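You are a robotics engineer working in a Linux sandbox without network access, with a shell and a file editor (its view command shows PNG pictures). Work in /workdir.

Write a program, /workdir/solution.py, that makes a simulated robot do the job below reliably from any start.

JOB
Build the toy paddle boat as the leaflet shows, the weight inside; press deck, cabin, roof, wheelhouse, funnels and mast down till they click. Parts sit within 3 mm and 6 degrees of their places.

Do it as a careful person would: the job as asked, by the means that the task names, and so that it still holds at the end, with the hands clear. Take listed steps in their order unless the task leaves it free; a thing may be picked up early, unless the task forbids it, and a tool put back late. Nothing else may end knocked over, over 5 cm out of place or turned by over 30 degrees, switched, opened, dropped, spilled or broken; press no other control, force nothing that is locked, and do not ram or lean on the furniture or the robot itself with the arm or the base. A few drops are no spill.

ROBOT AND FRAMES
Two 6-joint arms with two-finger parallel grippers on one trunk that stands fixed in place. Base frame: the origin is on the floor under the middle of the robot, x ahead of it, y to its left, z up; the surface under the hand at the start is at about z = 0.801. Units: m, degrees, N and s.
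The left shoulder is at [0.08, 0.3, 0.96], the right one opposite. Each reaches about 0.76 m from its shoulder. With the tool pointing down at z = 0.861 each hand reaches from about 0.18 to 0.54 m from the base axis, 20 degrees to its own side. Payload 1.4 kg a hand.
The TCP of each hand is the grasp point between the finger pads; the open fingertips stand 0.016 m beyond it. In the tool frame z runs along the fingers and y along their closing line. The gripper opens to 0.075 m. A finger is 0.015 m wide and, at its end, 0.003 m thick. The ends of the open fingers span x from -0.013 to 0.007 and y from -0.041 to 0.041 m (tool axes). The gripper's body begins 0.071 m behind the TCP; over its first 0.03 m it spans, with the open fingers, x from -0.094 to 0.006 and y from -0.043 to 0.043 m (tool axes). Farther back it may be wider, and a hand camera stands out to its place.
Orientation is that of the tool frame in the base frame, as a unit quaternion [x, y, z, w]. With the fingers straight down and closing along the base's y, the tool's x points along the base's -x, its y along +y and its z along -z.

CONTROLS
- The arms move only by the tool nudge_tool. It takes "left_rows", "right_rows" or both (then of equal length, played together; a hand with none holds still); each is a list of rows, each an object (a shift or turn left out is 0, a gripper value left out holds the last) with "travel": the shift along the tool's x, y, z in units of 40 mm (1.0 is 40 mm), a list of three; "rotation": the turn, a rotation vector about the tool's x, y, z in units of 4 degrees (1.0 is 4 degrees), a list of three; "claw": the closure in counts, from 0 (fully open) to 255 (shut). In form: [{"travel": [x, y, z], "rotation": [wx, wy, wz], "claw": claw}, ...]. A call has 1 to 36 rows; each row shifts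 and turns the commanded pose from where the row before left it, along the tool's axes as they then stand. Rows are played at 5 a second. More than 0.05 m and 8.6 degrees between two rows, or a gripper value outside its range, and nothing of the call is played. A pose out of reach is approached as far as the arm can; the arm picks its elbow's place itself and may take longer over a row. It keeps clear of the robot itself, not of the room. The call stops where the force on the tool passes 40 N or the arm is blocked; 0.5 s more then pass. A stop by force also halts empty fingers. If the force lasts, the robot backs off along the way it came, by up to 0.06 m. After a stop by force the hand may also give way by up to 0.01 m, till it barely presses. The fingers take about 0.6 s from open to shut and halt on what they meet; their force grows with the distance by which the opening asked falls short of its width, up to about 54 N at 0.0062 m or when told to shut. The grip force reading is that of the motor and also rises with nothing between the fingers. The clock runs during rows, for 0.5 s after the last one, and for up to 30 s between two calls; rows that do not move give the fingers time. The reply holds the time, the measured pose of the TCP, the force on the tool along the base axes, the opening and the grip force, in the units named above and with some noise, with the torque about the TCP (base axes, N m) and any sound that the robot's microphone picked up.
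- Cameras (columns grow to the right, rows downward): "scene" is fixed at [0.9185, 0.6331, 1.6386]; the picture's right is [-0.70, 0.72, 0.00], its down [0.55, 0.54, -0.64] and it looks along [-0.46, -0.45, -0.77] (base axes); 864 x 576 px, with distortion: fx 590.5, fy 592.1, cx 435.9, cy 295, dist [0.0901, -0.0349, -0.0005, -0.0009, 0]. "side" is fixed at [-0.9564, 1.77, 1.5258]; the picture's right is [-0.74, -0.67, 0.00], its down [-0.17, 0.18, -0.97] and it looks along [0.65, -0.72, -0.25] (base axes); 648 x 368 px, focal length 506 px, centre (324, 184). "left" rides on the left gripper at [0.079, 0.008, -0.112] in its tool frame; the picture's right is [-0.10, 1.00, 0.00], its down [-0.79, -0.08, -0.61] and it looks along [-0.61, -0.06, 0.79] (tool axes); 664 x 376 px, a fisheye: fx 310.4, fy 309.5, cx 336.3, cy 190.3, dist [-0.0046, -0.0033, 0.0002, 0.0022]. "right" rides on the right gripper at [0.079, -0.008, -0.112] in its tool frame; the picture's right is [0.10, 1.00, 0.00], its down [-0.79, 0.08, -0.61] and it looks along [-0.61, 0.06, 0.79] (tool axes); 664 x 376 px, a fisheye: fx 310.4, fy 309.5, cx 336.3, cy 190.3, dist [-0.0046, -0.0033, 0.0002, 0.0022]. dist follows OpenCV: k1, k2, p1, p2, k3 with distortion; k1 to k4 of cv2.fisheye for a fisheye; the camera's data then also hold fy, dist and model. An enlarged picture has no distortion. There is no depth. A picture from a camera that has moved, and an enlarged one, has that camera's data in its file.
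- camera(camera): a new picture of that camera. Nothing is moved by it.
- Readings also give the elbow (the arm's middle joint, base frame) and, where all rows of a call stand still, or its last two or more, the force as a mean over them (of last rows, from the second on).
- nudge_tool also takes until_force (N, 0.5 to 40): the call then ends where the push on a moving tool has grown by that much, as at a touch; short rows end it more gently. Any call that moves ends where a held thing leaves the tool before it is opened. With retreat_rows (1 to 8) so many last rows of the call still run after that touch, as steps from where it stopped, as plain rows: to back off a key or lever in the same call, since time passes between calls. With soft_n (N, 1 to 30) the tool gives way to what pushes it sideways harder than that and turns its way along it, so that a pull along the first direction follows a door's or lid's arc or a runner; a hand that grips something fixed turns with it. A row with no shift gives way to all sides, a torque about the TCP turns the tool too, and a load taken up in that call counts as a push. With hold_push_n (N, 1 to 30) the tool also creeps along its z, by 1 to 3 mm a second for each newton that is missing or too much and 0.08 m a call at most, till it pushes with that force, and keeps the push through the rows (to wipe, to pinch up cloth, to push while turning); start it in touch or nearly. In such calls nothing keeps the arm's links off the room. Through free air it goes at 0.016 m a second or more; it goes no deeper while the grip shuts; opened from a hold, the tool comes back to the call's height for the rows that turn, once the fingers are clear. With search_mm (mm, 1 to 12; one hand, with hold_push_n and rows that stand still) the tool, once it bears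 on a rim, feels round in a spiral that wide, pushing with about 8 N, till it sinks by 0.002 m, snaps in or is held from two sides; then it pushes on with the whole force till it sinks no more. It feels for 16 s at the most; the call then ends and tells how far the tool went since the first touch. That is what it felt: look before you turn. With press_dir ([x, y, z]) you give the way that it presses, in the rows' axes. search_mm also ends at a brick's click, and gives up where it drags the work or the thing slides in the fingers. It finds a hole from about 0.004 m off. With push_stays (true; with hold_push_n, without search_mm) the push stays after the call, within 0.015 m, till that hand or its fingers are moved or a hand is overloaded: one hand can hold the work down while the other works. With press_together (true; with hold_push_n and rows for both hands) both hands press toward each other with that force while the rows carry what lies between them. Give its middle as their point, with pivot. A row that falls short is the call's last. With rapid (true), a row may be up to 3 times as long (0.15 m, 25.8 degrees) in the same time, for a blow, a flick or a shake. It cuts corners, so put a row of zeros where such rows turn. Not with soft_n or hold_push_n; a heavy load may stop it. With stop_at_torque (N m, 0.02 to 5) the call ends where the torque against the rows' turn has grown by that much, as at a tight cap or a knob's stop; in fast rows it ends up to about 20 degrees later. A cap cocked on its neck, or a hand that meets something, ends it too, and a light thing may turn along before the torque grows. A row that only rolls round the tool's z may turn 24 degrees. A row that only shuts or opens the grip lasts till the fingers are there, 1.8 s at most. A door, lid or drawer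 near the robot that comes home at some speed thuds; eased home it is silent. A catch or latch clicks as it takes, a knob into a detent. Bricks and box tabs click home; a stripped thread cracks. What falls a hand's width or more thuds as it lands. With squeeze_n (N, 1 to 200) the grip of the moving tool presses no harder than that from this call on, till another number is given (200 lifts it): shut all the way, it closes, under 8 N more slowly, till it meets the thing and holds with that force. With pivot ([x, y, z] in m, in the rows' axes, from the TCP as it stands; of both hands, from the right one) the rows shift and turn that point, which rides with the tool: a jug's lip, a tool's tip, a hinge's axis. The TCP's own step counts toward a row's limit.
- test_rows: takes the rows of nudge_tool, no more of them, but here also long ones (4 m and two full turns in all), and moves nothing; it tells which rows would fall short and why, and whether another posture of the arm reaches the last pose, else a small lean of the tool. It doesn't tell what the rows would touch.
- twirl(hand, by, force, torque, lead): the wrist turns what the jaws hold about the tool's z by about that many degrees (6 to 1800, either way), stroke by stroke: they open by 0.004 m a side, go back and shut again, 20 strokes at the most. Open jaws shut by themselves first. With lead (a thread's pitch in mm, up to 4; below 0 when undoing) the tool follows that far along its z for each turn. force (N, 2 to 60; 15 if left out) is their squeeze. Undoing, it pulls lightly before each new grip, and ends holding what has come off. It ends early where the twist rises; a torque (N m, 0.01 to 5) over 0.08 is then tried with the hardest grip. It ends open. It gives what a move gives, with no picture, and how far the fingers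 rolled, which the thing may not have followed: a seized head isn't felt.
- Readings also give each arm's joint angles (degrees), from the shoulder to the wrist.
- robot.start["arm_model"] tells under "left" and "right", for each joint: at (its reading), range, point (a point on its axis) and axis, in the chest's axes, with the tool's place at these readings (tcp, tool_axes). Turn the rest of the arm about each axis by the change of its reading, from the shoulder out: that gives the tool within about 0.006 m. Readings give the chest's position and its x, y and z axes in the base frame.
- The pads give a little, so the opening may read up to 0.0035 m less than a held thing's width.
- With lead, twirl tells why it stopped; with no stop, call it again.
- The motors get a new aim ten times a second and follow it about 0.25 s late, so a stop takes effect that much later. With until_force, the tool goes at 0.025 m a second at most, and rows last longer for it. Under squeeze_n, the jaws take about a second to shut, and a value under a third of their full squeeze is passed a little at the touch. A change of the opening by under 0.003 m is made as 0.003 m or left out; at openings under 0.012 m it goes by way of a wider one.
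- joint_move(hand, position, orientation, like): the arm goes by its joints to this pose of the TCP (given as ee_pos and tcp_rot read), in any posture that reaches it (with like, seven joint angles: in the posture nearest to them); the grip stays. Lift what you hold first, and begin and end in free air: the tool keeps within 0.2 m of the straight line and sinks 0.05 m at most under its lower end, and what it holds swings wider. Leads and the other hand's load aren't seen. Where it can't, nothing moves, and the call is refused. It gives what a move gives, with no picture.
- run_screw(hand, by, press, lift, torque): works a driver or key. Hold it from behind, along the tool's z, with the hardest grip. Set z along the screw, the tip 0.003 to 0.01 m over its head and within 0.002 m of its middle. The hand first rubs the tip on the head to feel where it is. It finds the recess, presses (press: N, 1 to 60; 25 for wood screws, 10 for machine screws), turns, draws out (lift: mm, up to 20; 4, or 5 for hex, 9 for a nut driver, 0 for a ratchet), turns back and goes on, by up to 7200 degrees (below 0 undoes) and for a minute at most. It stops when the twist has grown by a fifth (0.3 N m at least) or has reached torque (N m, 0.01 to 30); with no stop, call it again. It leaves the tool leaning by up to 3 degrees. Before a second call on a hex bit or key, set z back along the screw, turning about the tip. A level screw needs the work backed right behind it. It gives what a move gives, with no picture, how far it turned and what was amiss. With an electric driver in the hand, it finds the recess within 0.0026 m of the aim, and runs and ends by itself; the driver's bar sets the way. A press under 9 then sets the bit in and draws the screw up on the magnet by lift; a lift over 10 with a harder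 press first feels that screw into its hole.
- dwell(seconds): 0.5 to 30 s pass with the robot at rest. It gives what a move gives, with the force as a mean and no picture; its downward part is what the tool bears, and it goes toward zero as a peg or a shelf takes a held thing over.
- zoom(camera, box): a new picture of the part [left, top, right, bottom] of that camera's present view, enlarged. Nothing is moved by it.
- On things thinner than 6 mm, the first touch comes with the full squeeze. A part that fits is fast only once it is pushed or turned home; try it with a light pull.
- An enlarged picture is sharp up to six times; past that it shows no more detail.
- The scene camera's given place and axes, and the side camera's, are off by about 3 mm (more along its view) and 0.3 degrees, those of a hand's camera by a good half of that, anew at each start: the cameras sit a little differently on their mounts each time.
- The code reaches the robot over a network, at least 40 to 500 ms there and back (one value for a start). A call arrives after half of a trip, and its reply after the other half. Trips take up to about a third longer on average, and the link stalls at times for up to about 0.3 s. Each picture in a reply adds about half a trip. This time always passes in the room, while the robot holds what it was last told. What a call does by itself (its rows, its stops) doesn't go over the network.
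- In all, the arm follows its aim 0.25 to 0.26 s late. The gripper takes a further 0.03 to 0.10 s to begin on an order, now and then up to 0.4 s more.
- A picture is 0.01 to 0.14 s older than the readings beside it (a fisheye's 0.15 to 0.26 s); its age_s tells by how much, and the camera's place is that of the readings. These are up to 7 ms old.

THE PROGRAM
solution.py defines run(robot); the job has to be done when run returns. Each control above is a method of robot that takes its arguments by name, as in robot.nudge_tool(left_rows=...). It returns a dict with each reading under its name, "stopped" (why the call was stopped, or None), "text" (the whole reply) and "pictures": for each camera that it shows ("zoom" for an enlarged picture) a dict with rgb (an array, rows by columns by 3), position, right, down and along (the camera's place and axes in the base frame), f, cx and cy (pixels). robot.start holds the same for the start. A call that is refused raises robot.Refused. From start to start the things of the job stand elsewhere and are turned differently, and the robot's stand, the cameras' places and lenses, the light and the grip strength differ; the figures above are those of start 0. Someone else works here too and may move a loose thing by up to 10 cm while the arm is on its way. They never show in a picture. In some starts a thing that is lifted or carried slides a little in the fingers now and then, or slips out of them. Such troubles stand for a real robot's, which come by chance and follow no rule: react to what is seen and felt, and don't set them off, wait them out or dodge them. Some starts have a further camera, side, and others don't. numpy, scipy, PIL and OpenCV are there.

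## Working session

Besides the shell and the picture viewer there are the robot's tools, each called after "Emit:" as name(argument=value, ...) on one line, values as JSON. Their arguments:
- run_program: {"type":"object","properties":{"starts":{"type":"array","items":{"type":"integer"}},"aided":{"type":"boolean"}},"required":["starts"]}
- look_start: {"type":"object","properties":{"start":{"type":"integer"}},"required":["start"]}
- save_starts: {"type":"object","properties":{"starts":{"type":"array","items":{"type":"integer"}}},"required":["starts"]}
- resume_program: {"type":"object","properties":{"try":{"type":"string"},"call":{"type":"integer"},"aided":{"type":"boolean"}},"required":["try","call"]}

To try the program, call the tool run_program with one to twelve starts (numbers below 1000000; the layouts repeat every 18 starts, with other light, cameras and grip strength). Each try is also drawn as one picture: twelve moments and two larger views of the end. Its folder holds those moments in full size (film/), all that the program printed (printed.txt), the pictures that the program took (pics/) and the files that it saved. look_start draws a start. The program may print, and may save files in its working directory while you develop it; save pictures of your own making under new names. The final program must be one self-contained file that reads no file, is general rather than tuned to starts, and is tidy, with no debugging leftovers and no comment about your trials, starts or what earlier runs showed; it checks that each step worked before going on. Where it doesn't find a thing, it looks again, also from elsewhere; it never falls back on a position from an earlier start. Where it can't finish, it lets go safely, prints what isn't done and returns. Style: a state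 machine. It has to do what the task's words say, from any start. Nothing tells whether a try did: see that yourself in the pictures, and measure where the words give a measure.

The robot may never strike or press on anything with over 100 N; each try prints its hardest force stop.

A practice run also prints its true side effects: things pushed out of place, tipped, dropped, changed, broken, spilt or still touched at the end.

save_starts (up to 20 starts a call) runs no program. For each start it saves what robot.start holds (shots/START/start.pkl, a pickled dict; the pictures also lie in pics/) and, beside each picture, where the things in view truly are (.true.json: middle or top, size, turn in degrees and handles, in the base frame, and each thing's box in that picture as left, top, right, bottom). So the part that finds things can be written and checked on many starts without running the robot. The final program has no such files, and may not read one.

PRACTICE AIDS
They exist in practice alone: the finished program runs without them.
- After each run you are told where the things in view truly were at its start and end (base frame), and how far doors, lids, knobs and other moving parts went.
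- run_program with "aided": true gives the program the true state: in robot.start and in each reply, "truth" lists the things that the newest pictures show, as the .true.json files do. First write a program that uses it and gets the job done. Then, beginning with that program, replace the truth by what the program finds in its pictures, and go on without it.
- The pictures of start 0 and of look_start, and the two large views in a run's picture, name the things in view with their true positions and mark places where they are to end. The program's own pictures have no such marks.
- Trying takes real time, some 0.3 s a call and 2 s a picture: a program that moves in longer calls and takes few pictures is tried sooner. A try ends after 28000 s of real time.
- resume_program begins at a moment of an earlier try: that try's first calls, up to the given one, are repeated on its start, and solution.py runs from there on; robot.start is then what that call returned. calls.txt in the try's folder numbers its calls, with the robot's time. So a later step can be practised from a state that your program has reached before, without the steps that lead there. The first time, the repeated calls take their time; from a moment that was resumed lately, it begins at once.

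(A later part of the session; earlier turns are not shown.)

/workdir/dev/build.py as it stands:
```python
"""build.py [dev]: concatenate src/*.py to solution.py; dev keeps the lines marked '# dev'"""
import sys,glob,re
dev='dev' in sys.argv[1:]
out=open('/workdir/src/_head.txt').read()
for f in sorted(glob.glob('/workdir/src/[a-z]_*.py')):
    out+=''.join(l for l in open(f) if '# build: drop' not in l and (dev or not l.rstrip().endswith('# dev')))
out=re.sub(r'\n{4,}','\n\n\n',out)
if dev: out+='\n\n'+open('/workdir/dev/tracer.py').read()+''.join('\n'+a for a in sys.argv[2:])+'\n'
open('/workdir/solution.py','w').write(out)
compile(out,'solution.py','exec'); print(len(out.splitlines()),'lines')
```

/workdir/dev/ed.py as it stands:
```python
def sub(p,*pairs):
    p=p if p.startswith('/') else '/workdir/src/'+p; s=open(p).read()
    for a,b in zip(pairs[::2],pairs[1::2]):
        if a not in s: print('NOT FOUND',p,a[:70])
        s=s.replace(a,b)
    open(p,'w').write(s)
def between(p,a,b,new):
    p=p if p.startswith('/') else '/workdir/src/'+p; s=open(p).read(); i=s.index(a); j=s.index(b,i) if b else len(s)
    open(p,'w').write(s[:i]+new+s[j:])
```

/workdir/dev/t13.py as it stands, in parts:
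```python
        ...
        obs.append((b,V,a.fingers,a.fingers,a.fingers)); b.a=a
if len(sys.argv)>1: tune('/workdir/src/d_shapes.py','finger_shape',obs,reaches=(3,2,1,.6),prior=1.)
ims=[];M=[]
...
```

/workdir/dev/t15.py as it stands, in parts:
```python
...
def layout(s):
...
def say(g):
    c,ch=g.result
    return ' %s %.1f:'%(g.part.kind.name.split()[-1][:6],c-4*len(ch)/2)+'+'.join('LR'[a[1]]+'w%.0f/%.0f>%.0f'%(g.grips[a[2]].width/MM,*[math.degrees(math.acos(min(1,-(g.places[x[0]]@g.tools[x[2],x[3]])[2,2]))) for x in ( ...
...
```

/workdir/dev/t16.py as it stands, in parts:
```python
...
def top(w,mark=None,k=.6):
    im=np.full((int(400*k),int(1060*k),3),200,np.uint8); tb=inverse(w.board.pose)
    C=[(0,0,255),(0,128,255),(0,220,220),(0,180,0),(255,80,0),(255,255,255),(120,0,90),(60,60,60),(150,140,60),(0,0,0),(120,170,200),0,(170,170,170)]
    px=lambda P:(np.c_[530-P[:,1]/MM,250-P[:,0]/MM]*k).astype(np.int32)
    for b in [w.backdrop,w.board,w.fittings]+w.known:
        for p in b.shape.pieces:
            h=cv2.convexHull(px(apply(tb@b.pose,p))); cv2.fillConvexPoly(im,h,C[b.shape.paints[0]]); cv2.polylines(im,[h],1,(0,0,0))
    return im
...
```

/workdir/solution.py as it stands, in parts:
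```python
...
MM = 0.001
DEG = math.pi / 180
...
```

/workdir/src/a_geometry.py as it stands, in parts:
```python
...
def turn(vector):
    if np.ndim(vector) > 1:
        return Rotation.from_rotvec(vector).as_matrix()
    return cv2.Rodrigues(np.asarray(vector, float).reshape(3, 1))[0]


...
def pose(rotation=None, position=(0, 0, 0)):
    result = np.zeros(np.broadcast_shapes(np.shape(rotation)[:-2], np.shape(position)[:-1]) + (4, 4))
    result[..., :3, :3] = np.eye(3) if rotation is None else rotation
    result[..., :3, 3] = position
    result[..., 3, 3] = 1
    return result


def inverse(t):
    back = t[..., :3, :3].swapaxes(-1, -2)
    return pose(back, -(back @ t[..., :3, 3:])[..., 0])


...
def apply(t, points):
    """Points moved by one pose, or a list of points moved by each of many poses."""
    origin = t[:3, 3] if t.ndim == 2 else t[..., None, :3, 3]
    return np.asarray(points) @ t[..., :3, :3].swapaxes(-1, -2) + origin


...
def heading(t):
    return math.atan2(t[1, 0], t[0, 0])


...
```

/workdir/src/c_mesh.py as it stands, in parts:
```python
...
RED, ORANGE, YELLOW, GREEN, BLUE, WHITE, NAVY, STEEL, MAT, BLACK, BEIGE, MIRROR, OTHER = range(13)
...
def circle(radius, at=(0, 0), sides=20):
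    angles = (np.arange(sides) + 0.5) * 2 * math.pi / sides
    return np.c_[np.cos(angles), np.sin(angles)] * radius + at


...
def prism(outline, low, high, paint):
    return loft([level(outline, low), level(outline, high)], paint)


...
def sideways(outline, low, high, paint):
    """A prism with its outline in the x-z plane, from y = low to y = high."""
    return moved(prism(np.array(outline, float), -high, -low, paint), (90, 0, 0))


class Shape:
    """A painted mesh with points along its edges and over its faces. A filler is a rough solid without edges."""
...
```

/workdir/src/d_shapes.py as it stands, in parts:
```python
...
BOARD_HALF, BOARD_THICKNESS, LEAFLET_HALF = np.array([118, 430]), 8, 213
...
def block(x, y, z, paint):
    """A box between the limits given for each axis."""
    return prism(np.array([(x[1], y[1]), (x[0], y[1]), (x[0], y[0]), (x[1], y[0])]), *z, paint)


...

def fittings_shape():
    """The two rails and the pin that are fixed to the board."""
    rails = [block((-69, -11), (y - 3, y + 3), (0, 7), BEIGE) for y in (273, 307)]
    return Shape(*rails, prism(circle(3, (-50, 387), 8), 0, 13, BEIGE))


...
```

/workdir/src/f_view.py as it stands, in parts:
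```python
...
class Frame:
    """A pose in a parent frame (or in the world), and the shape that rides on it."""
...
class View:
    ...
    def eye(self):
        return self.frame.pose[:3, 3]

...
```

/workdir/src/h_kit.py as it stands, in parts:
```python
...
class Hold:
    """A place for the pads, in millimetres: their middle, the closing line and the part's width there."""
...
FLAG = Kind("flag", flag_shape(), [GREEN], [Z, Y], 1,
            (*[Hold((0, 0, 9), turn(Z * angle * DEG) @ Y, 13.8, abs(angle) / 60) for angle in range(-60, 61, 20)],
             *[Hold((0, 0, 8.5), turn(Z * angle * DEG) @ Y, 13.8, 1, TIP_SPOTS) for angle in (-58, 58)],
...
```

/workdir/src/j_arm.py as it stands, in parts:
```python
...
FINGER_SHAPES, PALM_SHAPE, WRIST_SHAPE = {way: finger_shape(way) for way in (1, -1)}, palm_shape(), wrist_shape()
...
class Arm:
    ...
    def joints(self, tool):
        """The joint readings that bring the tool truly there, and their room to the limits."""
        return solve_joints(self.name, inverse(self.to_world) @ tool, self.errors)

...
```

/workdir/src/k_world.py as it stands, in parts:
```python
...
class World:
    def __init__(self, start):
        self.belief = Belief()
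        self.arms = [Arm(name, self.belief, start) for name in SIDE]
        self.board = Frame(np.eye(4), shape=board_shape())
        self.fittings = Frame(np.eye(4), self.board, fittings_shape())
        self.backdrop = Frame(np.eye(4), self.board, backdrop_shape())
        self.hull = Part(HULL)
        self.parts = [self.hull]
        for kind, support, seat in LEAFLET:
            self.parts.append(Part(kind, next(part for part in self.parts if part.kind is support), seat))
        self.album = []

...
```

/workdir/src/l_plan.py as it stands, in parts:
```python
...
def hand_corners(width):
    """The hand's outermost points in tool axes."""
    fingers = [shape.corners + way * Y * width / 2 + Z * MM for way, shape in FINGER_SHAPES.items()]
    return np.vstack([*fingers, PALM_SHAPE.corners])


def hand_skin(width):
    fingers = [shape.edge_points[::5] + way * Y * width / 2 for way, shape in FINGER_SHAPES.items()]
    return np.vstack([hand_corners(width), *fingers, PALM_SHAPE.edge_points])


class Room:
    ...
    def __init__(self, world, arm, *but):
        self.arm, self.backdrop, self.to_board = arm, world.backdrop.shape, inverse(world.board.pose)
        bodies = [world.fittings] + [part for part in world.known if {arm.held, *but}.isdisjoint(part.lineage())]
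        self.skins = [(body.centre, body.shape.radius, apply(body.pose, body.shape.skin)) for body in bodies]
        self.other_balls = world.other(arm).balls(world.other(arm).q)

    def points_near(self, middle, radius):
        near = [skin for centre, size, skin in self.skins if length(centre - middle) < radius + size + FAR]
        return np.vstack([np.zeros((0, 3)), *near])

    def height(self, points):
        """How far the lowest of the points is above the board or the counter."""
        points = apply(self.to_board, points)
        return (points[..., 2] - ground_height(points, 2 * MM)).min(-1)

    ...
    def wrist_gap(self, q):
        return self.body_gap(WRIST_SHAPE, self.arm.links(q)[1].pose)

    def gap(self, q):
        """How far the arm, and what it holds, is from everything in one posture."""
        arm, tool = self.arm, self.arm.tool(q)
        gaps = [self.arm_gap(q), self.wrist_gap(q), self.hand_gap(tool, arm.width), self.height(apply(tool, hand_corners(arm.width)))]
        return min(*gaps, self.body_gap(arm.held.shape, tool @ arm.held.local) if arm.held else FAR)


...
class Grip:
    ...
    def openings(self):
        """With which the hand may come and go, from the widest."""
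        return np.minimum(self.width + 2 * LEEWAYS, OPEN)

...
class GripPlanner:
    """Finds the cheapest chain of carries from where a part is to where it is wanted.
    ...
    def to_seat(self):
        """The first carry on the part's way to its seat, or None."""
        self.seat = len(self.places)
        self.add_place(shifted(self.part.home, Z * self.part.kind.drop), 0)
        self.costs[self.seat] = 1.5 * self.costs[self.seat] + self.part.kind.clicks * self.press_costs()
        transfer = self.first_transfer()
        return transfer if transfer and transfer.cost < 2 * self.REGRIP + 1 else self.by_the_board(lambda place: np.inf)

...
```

View /workdir/v/a.png

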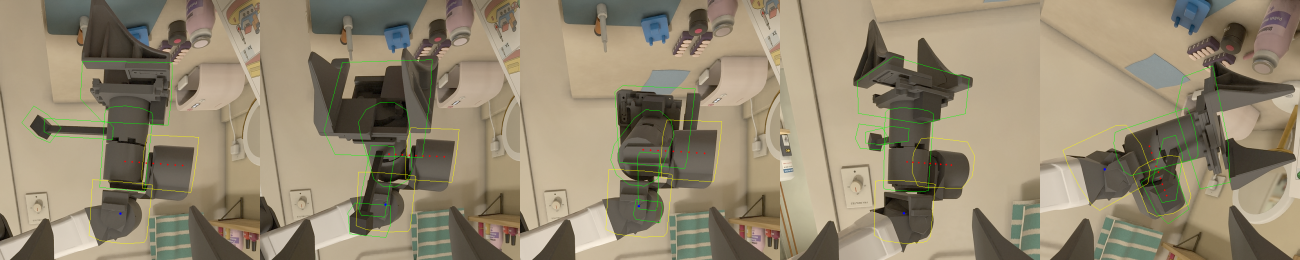

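```bash
cd /workdir/dev && cat > /tmp/e.py <<'EOF'
from ed import *
between('d_shapes.py','def fittings_shape','# -----','''def fixture_shapes():
    """The two rails and the pin on the board, and the jars and brush heads that stand close behind it."""
    rails = [block((-69, -11), (y - 3, y + 3), (0, 7), BEIGE) for y in (273, 307)]
    posts = [((-50, 387), 3, 13), ((176, -286), 28, 91), ((176, -397), 22, 25), ((165, 269), 8, 69), ((165, 299), 8, 69)]
    return [Shape(*rails), *[Shape(prism(circle(radius, at, 16), -8, top, OTHER)) for at, radius, top in posts]]


def backdrop_shape():
    """The room kept free for the leaflet on its stand and for the things that lie farther behind the board."""
    leaflet = sideways([(120, -8), (500, -8), (500, 270), (310, 270), (120, 6)], -LEAFLET_HALF, LEAFLET_HALF, OTHER)
    rows = [(153, (-560, -445), 25), (160, (320, 455), 0), (160, (455, 800), 38), (205, (-800, 800), 40), (260, (-800, 800), 200)]
    return Shape(leaflet, *[block((front, 500), span, (-8, top), OTHER) for front, span, top in rows], spacing=100)


''')
sub('k_world.py','self.fittings = Frame(np.eye(4), self.board, fittings_shape())','self.fixtures = [Frame(np.eye(4), self.board, shape) for shape in fixture_shapes()]','self.fittings','*self.fixtures')
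sub('l_plan.py','[world.fittings] +','world.fixtures +')
sub('/workdir/dev/t16.py','w.fittings','*w.fixtures')
EOF
PYTHONPATH=. python /tmp/e.py; cat > t28.py <<'EOF'
from t15 import *
for s in (1,2):
  w=layout(s); p=w.parts[-1]
  for q in w.parts[1:-1]: q.local,q.parent=q.seat,q.support
  g=GripPlanner(w,p,[]); L=inverse(w.board.pose)@p.pose; print(L[:3,3]/MM,L[:3,2],heading(L)/DEG)
  R=g.rooms[0]; out=[]
  for i,t in np.argwhere(np.isfinite(g.costs[0][0])):
        gr=g.grips[i]; T=p.pose@g.tools[i,t]; op=gr.openings[-1]
        h=R.height(apply(T,hand_corners(op)))
        if h>-.001:
            q=w.arms[0].joints(T)[0]; P=apply(inverse(T),R.points_near(T[:3,3],.2))
            gs=np.array([min(sh.gap(P-wy*Y*op/2) for wy,sh in FINGER_SHAPES.items()),PALM_SHAPE.gap(P),R.backdrop.gap(apply(R.to_board@T,hand_skin(op))),R.wrist_gap(q)-.008])/MM
            out.append((gs.min(),gs,round(h/MM,1),round(gr.cost,1),T[:3,2].round(2),T[:3,0].round(2),g.costs[0][0,i,t].round(1)))
  print(len(out))
  for o in sorted(out,key=lambda o:-o[0])[:12]: print(*o[1:])
  g.to_seat(); print(say(g))
EOF
timeout 200 python t28.py
```

```text
[121.8 255.3  -1.4] [ 0.5 -0.1  0.9] 84.02021535670012
5
[25.  25.   9.2 17. ] -0.4 2.4 [ 0.7  0.4 -0.6] [-0.7  0.1 -0.8] 0.7
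[25.  25.   8.5 17. ] 0.7 3 [ 0.7  0.4 -0.6] [-0.7  0.1 -0.8] 0.8
[25.  25.  -0.5 17. ] 1.4 2.4 [ 0.5  0.4 -0.8] [-0.8 -0.  -0.6] 0.4
[25.  25.  -0.6 17. ] 0.6 2.4 [ 0.5  0.4 -0.8] [-0.8 -0.  -0.6] 0.4
[25.  25.  -1.2 17. ] 1.0 3 [ 0.5  0.4 -0.7] [-0.8 -0.  -0.6] 0.4
 flag 14.8:Lw14/55>23+Lw14/34>60
[129.8 305.9  -8. ] [-0. -0.  1.] -107.68233419042262
6
[-3.1 16.9 16.8 17. ] 3.5 2.1 [ 0.4  0.3 -0.9] [-0.7 -0.5 -0.5] 0.2
[-3.3 17.8 16.8 17. ] 4.5 2.1 [ 0.4  0.3 -0.9] [-0.7 -0.5 -0.5] 0.2
[-9.4 10.4 14.9 17. ] 4.4 2.1 [ 0.2  0.1 -1. ] [-0.8 -0.6 -0.3] 0.1
[-9.6  9.4 14.9 17. ] 3.4 2.1 [ 0.2  0.1 -1. ] [-0.8 -0.6 -0.3] 0.1
[ -9.5   7.5  11.5 -24.9] 4.6 3 [ 0.  0. -1.] [-0.9 -0.3 -0. ] 0.0
[ -8.6   1.1  -4.7 -51. ] -0.7 2.1 [-0.2 -0.1 -1. ] [-0.8 -0.6  0.3] 3.2
 flag inf:
```

```bash
cd /workdir/dev && cat > /tmp/e.py <<'EOF'
from ed import *
sub('h_kit.py','''(*[Hold((0, 0, 9), turn(Z * angle * DEG) @ Y, 13.8, abs(angle) / 60) for angle in range(-60, 61, 20)],''',
'''(*[Hold((0, 0, z), turn(Z * angle * DEG) @ Y, 13.8, abs(angle) / 60 + cost)
               for angle in range(-60, 61, 20) for z, cost in ((8.5, 0), (13.5, 0.6))],''')
EOF
PYTHONPATH=. python /tmp/e.py; timeout 200 python t28.py | grep flag; cd ..; python dev/build.py dev
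```

```text
 flag 14.0:Lw14/55>23+Lw14/35>60
 flag 3.9:Lw14/45>45
2376 lines
```

Emit:
run_program(starts=[0,2,6,8,9,10], aided=true)

```text
start 0: the program ran to its end; ended at 860 s after 488 calls; force stops 0; side effects: none; picture: runs/020_start0/film.png
truly, at the start (base frame, m): boat hull middle [0.585, 0.085, 0.836], turned -88.0 degrees; metal weight middle [0.526, 0.256, 0.82], turned 23.0 degrees; paddle wheel middle [0.46, 0.157, 0.831], turned 20.0 degrees; green flag middle [0.414, 0.38, 0.817], turned -102.0 degrees; life ring middle [0.421, 0.017, 0.814], turned -149.0 degrees; boat deck middle [0.527, 0.455, 0.818], turned -60.0 degrees; boat cabin middle [0.509, -0.131, 0.826], turned 155.0 degrees; cabin roof middle [0.607, -0.282, 0.823], turned -87.0 degrees; boat wheelhouse middle [0.453, -0.046, 0.824], turned -53.0 degrees; orange funnel middle [0.547, -0.195, 0.818], turned 138.0 degrees; orange funnel middle [0.458, -0.365, 0.818], turned 21.0 degrees; boat mast middle [0.505, -0.347, 0.849], turned -87.0 degrees; spare toothbrush head middle [0.676, 0.303, 0.839], turned -87.0 degrees; spare toothbrush head middle [0.674, 0.333, 0.839], turned -87.0 degrees; tweezers middle [0.68, 0.409, 0.804], turned -7.0 degrees; boat work board middle [0.525, 0.024, 0.809], turned -87.0 degrees
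truly, at the end (base frame, m): boat hull middle [0.502, 0.073, 0.836], turned -176.0 degrees; metal weight middle [0.491, 0.073, 0.844], turned 4.0 degrees; paddle wheel middle [0.6, 0.079, 0.847], turned 4.0 degrees; green flag middle [0.416, 0.068, 0.92], turned -176.0 degrees; life ring middle [0.551, 0.077, 0.855], turned 116.0 degrees; boat deck middle [0.481, 0.072, 0.854], turned -176.0 degrees; boat cabin middle [0.49, 0.073, 0.867], turned -177.0 degrees; cabin roof middle [0.49, 0.073, 0.89], turned -177.0 degrees; boat wheelhouse middle [0.47, 0.071, 0.904], turned -87.0 degrees; orange funnel middle [0.514, 0.089, 0.911], turned -94.0 degrees; orange funnel middle [0.516, 0.059, 0.911], turned 73.0 degrees; boat mast middle [0.427, 0.069, 0.89], turned 2.0 degrees; pacifier middle [0.674, 0.518, 0.824], turned -87.0 degrees; spare toothbrush head middle [0.674, 0.333, 0.839], turned -87.0 degrees; tweezers middle [0.68, 0.409, 0.804], turned -7.0 degrees; spare toothbrush head middle [0.676, 0.303, 0.839], turned -87.0 degrees
truly, parts that move: dabber dish slides from 0 (shut) to 4 (open) mm: -0 at the start, -0 to -0 on the way, -0 at the end; nail care drawer slides from 0 (shut) to 425 (open) mm: 0 at the start, 0 to 0 on the way, 0 at the end; makeup drawer slides from 0 (shut) to 425 (open) mm: 0 at the start, 0 to 0 on the way, 0 at the end
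The boat is built.

start 2: the program ran to its end; ended at 822 s after 429 calls; force stops 0; side effects: none; picture: runs/020_start2/film.png
truly, at the start (base frame, m): boat hull middle [0.305, -0.184, 0.841], turned 104.0 degrees; metal weight middle [0.309, 0.282, 0.825], turned -29.0 degrees; paddle wheel middle [0.257, -0.014, 0.836], turned 136.0 degrees; green flag middle [0.455, 0.166, 0.814], turned -104.0 degrees; life ring middle [0.395, -0.178, 0.819], turned -87.0 degrees; boat deck middle [0.385, 0.146, 0.823], turned -86.0 degrees; boat cabin middle [0.456, -0.541, 0.831], turned -120.0 degrees; cabin roof middle [0.381, -0.443, 0.828], turned -177.0 degrees; boat wheelhouse middle [0.363, -0.555, 0.829], turned 80.0 degrees; orange funnel middle [0.477, -0.365, 0.823], turned 123.0 degrees; orange funnel middle [0.382, -0.345, 0.823], turned -105.0 degrees; boat mast middle [0.333, -0.51, 0.854], turned -86.0 degrees; pacifier middle [0.498, 0.373, 0.829], turned -87.0 degrees; tweezers middle [0.504, 0.264, 0.809], turned -7.0 degrees; spare toothbrush head middle [0.499, 0.188, 0.844], turned -87.0 degrees; spare toothbrush head middle [0.501, 0.158, 0.844], turned -87.0 degrees
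truly, at the end (base frame, m): boat hull middle [0.303, -0.184, 0.841], turned 104.0 degrees; metal weight middle [0.3, -0.172, 0.849], turned -77.0 degrees; paddle wheel middle [0.327, -0.279, 0.852], turned 104.0 degrees; green flag middle [0.282, -0.1, 0.925], turned 104.0 degrees; life ring middle [0.316, -0.231, 0.86], turned 6.0 degrees; boat deck middle [0.298, -0.163, 0.859], turned 104.0 degrees; boat cabin middle [0.3, -0.172, 0.872], turned -76.0 degrees; cabin roof middle [0.3, -0.172, 0.895], turned 104.0 degrees; boat wheelhouse middle [0.295, -0.153, 0.909], turned -166.0 degrees; orange funnel middle [0.321, -0.193, 0.916], turned 117.0 degrees; orange funnel middle [0.292, -0.2, 0.916], turned -109.0 degrees; boat mast middle [0.285, -0.11, 0.895], turned 94.0 degrees; dabber dish middle [0.544, -0.395, 0.896], slid to -0.0 (shut 0.0, open 0.004); dental retainer middle [0.507, 0.466, 0.811], turned -67.0 degrees; pacifier middle [0.498, 0.373, 0.829], turned -87.0 degrees; polish remover dabber middle [0.544, -0.395, 0.847], turned -87.0 degrees
truly, parts that move: dabber dish slides from 0 (shut) to 4 (open) mm: -0 at the start, -0 to -0 on the way, -0 at the end; makeup drawer slides from 0 (shut) to 425 (open) mm: 0 at the start, 0 to 0 on the way, 0 at the end; nail care drawer slides from 0 (shut) to 425 (open) mm: 0 at the start, 0 to 0 on the way, 0 at the end
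The boat is built.

start 6: the program ran to its end; ended at 533 s after 298 calls; force stops 0; side effects: none; picture: runs/020_start6/film.png
truly, at the start (base frame, m): boat hull middle [0.446, -0.027, 0.834], turned -96.0 degrees; metal weight middle [0.39, 0.135, 0.817], turned 61.0 degrees; paddle wheel middle [0.428, 0.263, 0.828], turned -96.0 degrees; green flag middle [0.545, 0.092, 0.815], turned -23.0 degrees; life ring middle [0.361, 0.075, 0.811], turned -137.0 degrees; boat deck middle [0.527, 0.245, 0.816], turned -96.0 degrees; boat cabin middle [0.309, -0.409, 0.823], turned -98.0 degrees; cabin roof middle [0.38, -0.246, 0.82], turned -127.0 degrees; boat wheelhouse middle [0.36, -0.022, 0.821], turned -151.0 degrees; orange funnel middle [0.506, -0.083, 0.816], turned 132.0 degrees; orange funnel middle [0.542, -0.428, 0.808], turned -178.0 degrees; boat mast middle [0.36, -0.392, 0.847], turned -96.0 degrees; dabber dish middle [0.584, -0.331, 0.889], slid to -0.0 (shut 0.0, open 0.004); polish remover dabber middle [0.584, -0.331, 0.84], turned -96.0 degrees; gel pot lid middle [0.571, -0.441, 0.825], turned -96.0 degrees; gel polish pot middle [0.571, -0.441, 0.809], turned -96.0 degrees
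truly, at the end (base frame, m): boat hull middle [0.45, -0.028, 0.834], turned -97.0 degrees; metal weight middle [0.449, -0.04, 0.841], turned 83.0 degrees; paddle wheel middle [0.428, 0.263, 0.828], turned -96.0 degrees; green flag middle [0.545, 0.092, 0.815], turned -23.0 degrees; life ring middle [0.361, 0.075, 0.811], turned -137.0 degrees; boat deck middle [0.386, -0.048, 0.84], turned -97.0 degrees; boat cabin middle [0.309, -0.409, 0.823], turned -98.0 degrees; cabin roof middle [0.38, -0.246, 0.82], turned -127.0 degrees; boat wheelhouse middle [0.34, -0.023, 0.821], turned 178.0 degrees; orange funnel middle [0.506, -0.083, 0.816], turned 132.0 degrees; orange funnel middle [0.542, -0.428, 0.808], turned -178.0 degrees; boat mast middle [0.36, -0.392, 0.847], turned -96.0 degrees; dabber dish middle [0.584, -0.331, 0.889], slid to -0.0 (shut 0.0, open 0.004); gel pot lid middle [0.571, -0.441, 0.825], turned -96.0 degrees; first false fingernail middle [0.564, -0.508, 0.818], turned -96.0 degrees; second false fingernail middle [0.562, -0.524, 0.818], turned -96.0 degrees
truly, parts that move: dabber dish slides from 0 (shut) to 4 (open) mm: -0 at the start, -0 to -0 on the way, -0 at the end; nail care drawer slides from 0 (shut) to 425 (open) mm: 0 at the start, 0 to 0 on the way, 0 at the end
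Setback: the boat is not where it was
Setback: the weight does not go onto its seat
Setback: the weight does not go onto its seat
Setback: the weight does not go onto its seat
Setback: the deck does not go onto its seat
Setback: the boat is not where it was
Not done: the deck is not on its seat; the life ring is not on its seat; the paddle wheel is not on its seat; the cabin is not on its seat; the roof is not on its seat; the wheelhouse is not on its seat; the funnel is not on its seat; the funnel is not on its seat; the mast is not on its seat; the flag is not on its seat.

start 8: the program ran to its end; ended at 754 s after 481 calls; force stops 0; side effects: none; picture: runs/020_start8/film.png
truly, at the start (base frame, m): boat hull middle [0.543, -0.086, 0.836], turned 80.0 degrees; metal weight middle [0.496, 0.072, 0.82], turned -11.0 degrees; paddle wheel middle [0.43, 0.001, 0.831], turned -154.0 degrees; green flag middle [0.513, 0.345, 0.817], turned 17.0 degrees; life ring middle [0.489, 0.272, 0.814], turned 28.0 degrees; boat deck middle [0.598, 0.276, 0.818], turned -87.0 degrees; boat cabin middle [0.574, -0.258, 0.826], turned -93.0 degrees; cabin roof middle [0.555, -0.447, 0.823], turned 115.0 degrees; boat wheelhouse middle [0.47, -0.496, 0.824], turned -66.0 degrees; orange funnel middle [0.415, -0.295, 0.818], turned 83.0 degrees; orange funnel middle [0.421, -0.125, 0.818], turned -23.0 degrees; boat mast middle [0.46, -0.438, 0.849], turned -93.0 degrees; boat work board middle [0.517, -0.071, 0.809], turned -93.0 degrees; dabber dish middle [0.68, -0.363, 0.891], slid to -0.0 (shut 0.0, open 0.004); polish remover dabber middle [0.68, -0.363, 0.842], turned -93.0 degrees; spare toothbrush head middle [0.697, 0.221, 0.839], turned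 -93.0 degrees
truly, at the end (base frame, m): boat hull middle [0.505, -0.159, 0.836], turned 56.0 degrees; metal weight middle [0.513, -0.149, 0.844], turned 56.0 degrees; paddle wheel middle [0.45, -0.239, 0.847], turned -125.0 degrees; green flag middle [0.554, -0.088, 0.92], turned 55.0 degrees; life ring middle [0.478, -0.199, 0.855], turned 18.0 degrees; boat deck middle [0.517, -0.142, 0.854], turned 56.0 degrees; boat cabin middle [0.512, -0.149, 0.867], turned -124.0 degrees; cabin roof middle [0.512, -0.149, 0.89], turned 56.0 degrees; boat wheelhouse middle [0.523, -0.133, 0.904], turned -124.0 degrees; orange funnel middle [0.511, -0.178, 0.911], turned 147.0 degrees; orange funnel middle [0.486, -0.162, 0.911], turned 148.0 degrees; boat mast middle [0.548, -0.096, 0.89], turned -36.0 degrees; dabber dish middle [0.68, -0.363, 0.891], slid to -0.0 (shut 0.0, open 0.004); gel pot lid middle [0.675, -0.473, 0.828], turned -93.0 degrees; polish remover dabber middle [0.68, -0.363, 0.842], turned -93.0 degrees; first false fingernail middle [0.672, -0.541, 0.82], turned -93.0 degrees
truly, parts that move: dabber dish slides from 0 (shut) to 4 (open) mm: -0 at the start, -0 to -0 on the way, -0 at the end; nail care drawer slides from 0 (shut) to 425 (open) mm: 0 at the start, 0 to 0 on the way, 0 at the end; makeup drawer slides from 0 (shut) to 425 (open) mm: 0 at the start, 0 to 0 on the way, 0 at the end
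The boat is built.

start 9: the program ran to its end; ended at 733 s after 465 calls; force stops 0; side effects: none; picture: runs/020_start9/film.png
truly, at the start (base frame, m): boat hull middle [0.494, -0.173, 0.843], turned -95.0 degrees; metal weight middle [0.436, -0.035, 0.827], turned -79.0 degrees; paddle wheel middle [0.545, 0.265, 0.834], turned 168.0 degrees; green flag middle [0.473, 0.054, 0.824], turned -54.0 degrees; life ring middle [0.418, 0.178, 0.821], turned -141.0 degrees; boat deck middle [0.57, 0.1, 0.825], turned -95.0 degrees; boat cabin middle [0.521, -0.325, 0.833], turned -10.0 degrees; cabin roof middle [0.546, -0.461, 0.83], turned -96.0 degrees; boat wheelhouse middle [0.419, -0.462, 0.831], turned 146.0 degrees; orange funnel middle [0.477, -0.561, 0.825], turned 164.0 degrees; orange funnel middle [0.473, -0.38, 0.825], turned -14.0 degrees; boat mast middle [0.414, -0.539, 0.856], turned -95.0 degrees; pacifier middle [0.71, 0.292, 0.831], turned -95.0 degrees; makeup drawer middle [0.636, 0.227, 0.666], slid to 0.0 (shut 0.0, open 0.425); tweezers middle [0.7, 0.183, 0.811], turned -15.0 degrees; spare toothbrush head middle [0.683, 0.108, 0.846], turned -95.0 degrees
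truly, at the end (base frame, m): boat hull middle [0.484, -0.175, 0.843], turned -96.0 degrees; metal weight middle [0.483, -0.188, 0.851], turned 84.0 degrees; paddle wheel middle [0.493, -0.078, 0.854], turned 84.0 degrees; green flag middle [0.476, -0.262, 0.927], turned -96.0 degrees; life ring middle [0.489, -0.127, 0.862], turned -135.0 degrees; boat deck middle [0.482, -0.196, 0.861], turned -96.0 degrees; boat cabin middle [0.483, -0.187, 0.874], turned 85.0 degrees; cabin roof middle [0.483, -0.187, 0.897], turned -96.0 degrees; boat wheelhouse middle [0.48, -0.207, 0.911], turned 84.0 degrees; orange funnel middle [0.5, -0.164, 0.918], turned 153.0 degrees; orange funnel middle [0.47, -0.161, 0.918], turned 125.0 degrees; boat mast middle [0.476, -0.251, 0.897], turned -96.0 degrees; dabber dish middle [0.637, -0.475, 0.898], slid to -0.0 (shut 0.0, open 0.004); polish remover dabber middle [0.637, -0.475, 0.849], turned -95.0 degrees; gel pot lid middle [0.626, -0.584, 0.835], turned -95.0 degrees; gel polish pot middle [0.626, -0.584, 0.819], turned -95.0 degrees
truly, parts that move: makeup drawer slides from 0 (shut) to 425 (open) mm: 0 at the start, 0 to 0 on the way, 0 at the end; dabber dish slides from 0 (shut) to 4 (open) mm: -0 at the start, -0 to -0 on the way, -0 at the end; nail care drawer slides from 0 (shut) to 425 (open) mm: 0 at the start, 0 to 0 on the way, 0 at the end
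Setback: something keeps the hand from the life ring
The boat is built.

start 10: the program ran to its end; ended at 638 s after 394 calls; force stops 0; side effects: none; picture: runs/020_start10/film.png
truly, at the start (base frame, m): boat hull middle [0.366, -0.069, 0.841], turned -107.0 degrees; metal weight middle [0.355, 0.223, 0.825], turned 150.0 degrees; paddle wheel middle [0.29, 0.301, 0.836], turned 151.0 degrees; green flag middle [0.339, 0.335, 0.81], turned -167.0 degrees; life ring middle [0.476, -0.094, 0.819], turned 15.0 degrees; boat deck middle [0.437, 0.177, 0.823], turned -87.0 degrees; boat cabin middle [0.453, -0.303, 0.831], turned -133.0 degrees; cabin roof middle [0.478, -0.434, 0.828], turned 137.0 degrees; boat wheelhouse middle [0.499, -0.519, 0.829], turned -74.0 degrees; orange funnel middle [0.47, -0.051, 0.823], turned 105.0 degrees; orange funnel middle [0.357, -0.243, 0.823], turned -166.0 degrees; boat mast middle [0.372, -0.477, 0.854], turned -87.0 degrees; tweezers middle [0.554, 0.277, 0.809], turned -7.0 degrees; spare toothbrush head middle [0.547, 0.201, 0.844], turned -87.0 degrees; pacifier middle [0.549, 0.387, 0.829], turned -87.0 degrees; spare toothbrush head middle [0.549, 0.172, 0.844], turned -87.0 degrees
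truly, at the end (base frame, m): boat hull middle [0.364, -0.07, 0.841], turned -108.0 degrees; metal weight middle [0.36, -0.081, 0.849], turned -107.0 degrees; paddle wheel middle [0.394, 0.023, 0.852], turned 72.0 degrees; green flag middle [0.338, -0.151, 0.925], turned -108.0 degrees; life ring middle [0.379, -0.024, 0.86], turned -132.0 degrees; boat deck middle [0.358, -0.09, 0.859], turned -108.0 degrees; boat cabin middle [0.36, -0.081, 0.872], turned -108.0 degrees; cabin roof middle [0.36, -0.081, 0.895], turned -108.0 degrees; boat wheelhouse middle [0.354, -0.1, 0.909], turned -108.0 degrees; orange funnel middle [0.354, -0.053, 0.916], turned 133.0 degrees; orange funnel middle [0.382, -0.062, 0.916], turned -87.0 degrees; boat mast middle [0.341, -0.142, 0.895], turned -30.0 degrees; dabber dish middle [0.584, -0.382, 0.896], slid to -0.0 (shut 0.0, open 0.004); pacifier middle [0.549, 0.387, 0.829], turned -87.0 degrees; dental retainer middle [0.559, 0.479, 0.811], turned -67.0 degrees; polish remover dabber middle [0.584, -0.382, 0.847], turned -87.0 degrees
truly, parts that move: dabber dish slides from 0 (shut) to 4 (open) mm: -0 at the start, -0 to -0 on the way, -0 at the end; nail care drawer slides from 0 (shut) to 425 (open) mm: 0 at the start, 0 to 0 on the way, 0 at the end; wax warmer dial turns from 0 (shut) to 140 (open) degrees: 0 at the start, 0 to 0 on the way, 0 at the end; makeup drawer slides from 0 (shut) to 425 (open) mm: 0 at the start, 0 to 0 on the way, 0 at the end
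The boat is built.
```

```bash
cd /workdir; cat dev/lg; dev/lg 20 6 "" " move | look | aim | travel |opening" | cut -c1-220 | head -150
```

```text
#!/bin/bash
# lg RUN START [from-pattern] [exclude-regex]
f=$(printf "/workdir/runs/%03d_start%s/out.txt" $1 $2)
sed -n "/${3:-CHOOSE}/,\$p" $f | grep -Ev "${4:- move | look | aim | travel |opening|CHOOSE| CHECK }" | sed -E 's/ +/ /g; s/\. /  /g; s/ +/ /g' | cut -c1-170
 49 c20 p10 CHOOSE None
 49 c20 p10 PLAN weight left cost 4.8 width 20 to hull [14.9 15.1] [36 31.]
 49 c20 p10 FETCH weight
 63 c28 p12 grasp miss [-0.2 -0.4 0.5 -0.1 0 -0.1]
 66 c30 p12 FIT weight
 80 c34 p12 amiss [('hull', (0.34)), ('wheelho', (0.37)), ('funnel', (0.29))]
 80 c34 p14 in hand [-0.4 0.1 -0.4 -0.2 -0.6 -0.1]
 85 c38 p14 amiss [('hull', (0.41))]
 85 c38 p14 amiss [('hull', (0.2))]
 85 c38 p16 SETBACK the boat is not where it was
 85 c38 p16 RECOVER weight
 89 c40 p16 CHOOSE weight
 89 c40 p16 SEARCH weight
 92 c42 p17 spot hull ('0.12', ([4.3, 9.6, 0 ]), ([-0., -0., 1.]))
 92 c42 p17 spot hull ('0.25', ([ 5.5, -21.4, 0.4]), ([0.1, 0 , 1 ]))
 92 c42 p17 NO VIEWPOINT right 0
 105 c45 p17 amiss [('funnel', (0.22))]
 105 c45 p17 amiss [('funnel', (0.22))]
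 105 c45 p18 spot hull ('0.76', ([ 3.9, -11.9, 0.3]), ([0., 0., 1.]))
 105 c45 p18 spot funnel ('0.59', ([ 48.1, -47.5, 9.1]), ([ 1 , -0.3, 0 ]))
 105 c45 p18 CHOOSE weight
 105 c45 p18 PLAN weight left cost 4.3 width 20 to hull [19.5 14.4] [19.4 30.9]
 105 c45 p18 FIT weight
 117 c49 p18 amiss [('hull', (0.34)), ('wheelho', (0.41)), ('funnel', (0.36))]
 117 c49 p20 in hand [ 0.6 -0.1 -1 0.3 0.3 0.3]
 122 c53 p20 amiss [('hull', (0.39))]
 126 c57 p24 above [ 1.5 -0.9 6.2 -0.4 -0.3 0.3]
 128 c58 p24 stir [ 0.1 -0.2 10.6] [-0.4 0.8 4.2]
 132 c59 p24 stir [ 0.2 -0.4 10.4] [-1.8 2 4.6]
 134 c60 p24 stir [ 0.6 -0.2 10.4] [ 0.1 -0.6 5.4]
 137 c61 p24 AGAIN [ 1 -0.5 2.9 -0.4 -0.8 0.4]
 139 c62 p24 in hand [ 0.5 -0.1 -0.8 0.4 0.2 0.2]
 146 c70 p28 above [ 0 -2.3 3.7 -0.5 -0.1 -0.1]
 149 c71 p28 stir [-0.6 -1.2 9.7] [ 1.9 -1.5 5.5]
 152 c72 p28 stir [ 0.3 -1.1 9.7] [ 0.6 -0.4 3.4]
 155 c73 p28 stir [ 0.3 -1.2 9.7] [ 0.4 -0.2 4.2]
 158 c74 p28 AGAIN [ 0.5 -1.5 2.3 -1 -0.7 0.2]
 160 c75 p28 in hand [ 0.5 -0.1 -0.7 0.6 -0 0.1]
 166 c83 p32 above [ 0 -0.7 3.7 0 -0.2 -0.3]
 169 c84 p32 stir [-0.3 -0.3 10.1] [ 0.9 -1.6 5.3]
 172 c85 p32 stir [-0.4 -0.3 10.1] [ 0.5 -1.2 4.1]
 175 c86 p32 stir [-0.3 -0.3 10.1] [ 0.9 -1.1 5.5]
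 178 c87 p32 AGAIN [ 0.1 -1 2.7 -1.2 -0.2 0 ]
 180 c88 p32 SETBACK the weight does not go onto its seat
 180 c88 p32 RECOVER weight
 183 c90 p32 CHOOSE weight
 183 c90 p32 PLAN weight left cost 6.1 width 20 to hull [14.7 14.6] [19.4 30.9]
 183 c90 p32 FIT weight
 186 c94 p32 amiss [('hull', (0.36)), ('funnel', (0.35))]
 186 c94 p34 in hand [-0 -0.2 -0.1 0.5 0.3 0.3]
 194 c102 p38 above [ 0.9 -0.7 7.6 -0.4 -0.3 0.3]
 197 c103 p38 stir [-0.6 -0.7 12.1] [ 0.8 -1.2 5.1]
 200 c104 p38 stir [-0.1 -0.4 12.1] [ 0.4 -1.9 4.3]
 203 c105 p38 stir [ 0 -0.5 12.2] [ 2 -2.3 4.4]
 206 c106 p38 AGAIN [ 0.3 -0.8 4.6 -0.8 -0.7 0.4]
 208 c107 p38 in hand [-0 -0.3 0.1 0.6 0.1 0.3]
 215 c115 p42 above [ 0.7 -1.4 6.1 -0.5 -0.4 -0.1]
 217 c116 p42 stir [-0.4 -0.8 12.1] [ 0.1 -1.2 4.2]
 220 c117 p42 stir [-0.3 -0.8 12.1] [ 0.2 -0.2 3.7]
 223 c118 p42 stir [ 0 -0.7 12 ] [ 0.5 -1.6 3.7]
 226 c119 p42 AGAIN [ 0.3 -1.1 4.5 -1.1 -0.8 0.4]
 228 c120 p42 in hand [-0 -0.4 0 0.8 -0.1 0.6]
 235 c128 p46 above [ 0.3 -1.5 4.9 -0.4 -0.2 0.3]
 238 c129 p46 stir [-0.8 -1.1 10.9] [ 0.3 -1.3 4.8]
 241 c130 p46 stir [-0.9 -1 11.5] [ 4.2 -4 3.9]
 244 c131 p46 stir [ 0.5 -0.5 11 ] [ 0.6 -0.5 4.2]
 246 c132 p46 AGAIN [ 0.9 -0.9 3.5 -1 -0.7 -0.1]
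 248 c133 p46 SETBACK the weight does not go onto its seat
 248 c133 p46 RECOVER weight
 251 c135 p46 CHOOSE weight
 251 c135 p46 PLAN weight left cost 7.7 width 20 to hull [14.3 14.4] [19.4 30.9]
 251 c135 p46 FIT weight
 254 c139 p46 amiss [('hull', (0.37)), ('funnel', (0.35))]
 254 c139 p48 in hand [ 0.1 0 -0.2 -0 0.3 -0.1]
 263 c147 p52 above [ 0.5 -1 5.5 -0.5 -0.4 0.2]
 265 c148 p52 stir [ 0.6 -0.9 11.2] [ 1 -0.9 4.9]
 268 c149 p52 stir [ 0.3 -0.9 11.3] [-0.1 -1.2 3.4]
 271 c150 p52 stir [-0 -0.7 11.5] [ 0.8 -1.4 4.7]
 274 c151 p52 AGAIN [ 0.5 -1 3.8 -0.9 -0.6 0.1]
 276 c152 p52 in hand [ 0.1 0.1 -0.1 -0.3 0.1 -0 ]
 283 c160 p56 above [ 0.3 -1 5.6 -0.2 -0.2 0.2]
 286 c161 p56 stir [ 0.8 -1.2 11.6] [ 2.4 -2.4 5.2]
 289 c162 p56 stir [-0.2 -1 11.5] [ 2.3 -2.5 3.8]
 292 c163 p56 stir [ 0.1 -0.9 11.1] [ 0.7 -0.9 3.7]
 294 c164 p56 AGAIN [ 0.2 -1.3 3.7 -1.2 -0.9 0.1]
 296 c165 p56 in hand [ 0.1 -0.1 -0.1 0 -0 0.1]
 304 c173 p60 above [ 0.3 -1.4 5 -0.4 -0.3 0.1]
 306 c174 p60 stir [-1 -0.4 11.3] [ 1.3 -1.5 6.2]
 309 c175 p60 stir [-0.8 -0.3 11.2] [ 0.8 -0.3 3.9]
 312 c176 p60 stir [ 0.5 -0.4 11.4] [ 3.3 -3.5 4.9]
 315 c177 p60 AGAIN [ 0.4 -0.7 3.5 -0.9 -0.7 0.2]
 317 c178 p60 SETBACK the weight does not go onto its seat
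 317 c178 p60 RECOVER weight
 320 c180 p60 CHOOSE weight
 320 c180 p60 PLAN weight left cost 8.8 width 20 to board [14.1 14.2] [19.4 35.9]
 320 c180 p60 SET_DOWN weight
 334 c188 p62 CHOOSE weight
 334 c188 p62 PLAN weight right cost 4.8 width 20 to hull [15.7 14.9] [36 31.]
 334 c188 p62 FETCH weight
 354 c197 p64 grasp miss [ 0.6 0 0.5 -0.1 0.2 0.1]
 357 c199 p64 FIT weight
 366 c203 p66 in hand [ 0.2 -0.2 0.5 0.7 -0 0 ]
 374 c211 p70 above [ 0.1 -0.2 3.1 0.1 0.2 0.3]
 378 c213 p70 down [ 0.5 0.9 6.4 0.3 -0.3 -0.1]
 378 c213 p70 CHECK weight
 381 c217 p72 CHECKED weight False 0.83 [ 0.4 0.2 0 -0 0.5 -0.2] ('true', [([ 12 , 0.5, 7 , -180 , 0 ])])
 381 c217 p72 CHOOSE weight
 381 c217 p72 PLAN deck left cost 5.4 width 36 to hull [14.9 15 ] [51.8 51.8]
 381 c217 p72 FETCH deck
 392 c221 p72 amiss [('wheel', (0.12))]
 402 c227 p74 grasp miss [-0.2 -0.7 1 0.1 0 -0.1]
 405 c229 p74 FIT deck
 420 c234 p74 amiss [('hull', (0.38)), ('funnel', (0.39))]
 420 c234 p76 in hand [-1 0 -0.5 0.3 0.5 0.2]
 425 c238 p76 amiss [('wheelho', (0.37)), ('funnel', (0.39))]
 429 c242 p78 amiss [('wheelho', (0.38)), ('funnel', (0.4))]
 429 c242 p80 above [-0.6 0.5 2.2 -0.1 0.2 -0.4]
 433 c243 p80 stir [ 0.7 -0.8 8.5] [ 0.4 -1.3 3.8]
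 436 c244 p80 stir [ 0.4 -0.6 8.4] [ 0.6 -1.8 3.3]
 438 c245 p80 stir [ 0.2 -0.4 8.3] [ 1.3 -0.4 3.3]
 441 c246 p80 AGAIN [ 1 -1.1 0.7 -0.6 -1.1 -0 ]
 443 c247 p80 in hand [-1.1 0 -0.7 0.4 0.3 0.1]
 447 c251 p80 amiss [('wheelho', (0.39)), ('funnel', (0.39))]
 451 c255 p82 amiss [('wheelho', (0.4)), ('funnel', (0.41))]
 451 c255 p84 above [-1 -0.4 2 -0.2 0.4 -0.2]
 454 c256 p84 stir [-1 -0.5 8.2] [ 1.2 -1.8 5.3]
 457 c257 p84 stir [ 0.4 -1.2 8.5] [ 2.4 -3.8 2.3]
 460 c258 p84 stir [ 0.6 -0.6 8.1] [-0.1 -1.7 2.2]
 463 c259 p84 AGAIN [ 1.1 -0.7 0.5 -1 -0.8 0.1]
 464 c260 p84 in hand [-1.1 0 -0.7 0.4 0.1 0.2]
 468 c264 p84 amiss [('wheelho', (0.41)), ('funnel', (0.4))]
 472 c268 p86 amiss [('wheelho', (0.39)), ('funnel', (0.4))]
 472 c268 p88 above [-2 -0.7 3 -0.1 0.2 -0.1]
 475 c269 p88 stir [-0.1 -1.9 8.1] [ 0.4 -1.6 2.1]
 478 c270 p88 stir [-0.2 -1.7 8.1] [ 1.6 -0.9 2.5]
 481 c271 p88 stir [ 1.2 -0.3 7.5] [-0.5 -0.5 1.7]
 484 c272 p88 AGAIN [ 1.1 -0.5 0.2 -0.7 -0.9 -0.3]
 486 c273 p88 SETBACK the deck does not go onto its seat
 486 c273 p88 RECOVER deck
 489 c275 p88 CHOOSE deck
 489 c275 p88 PLAN deck left cost 6.3 width 36 to hull [15 15.] [35.4 51.9]
 489 c275 p88 FIT deck
 492 c279 p88 amiss [('hull', (0.4)), ('wheelho', (0.41)), ('funnel', (0.41))]
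 492 c279 p88 amiss [('hull', (0.13))]
 492 c279 p90 in hand [ 0 -0.1 0 -0.2 0.2 0 ]
 492 c279 p90 SETBACK the boat is not where it was
 492 c279 p90 RECOVER deck
 497 c281 p90 CHOOSE deck
 497 c281 p90 SEARCH deck
 501 c283 p90 amiss [('deck', (0.06))]
```

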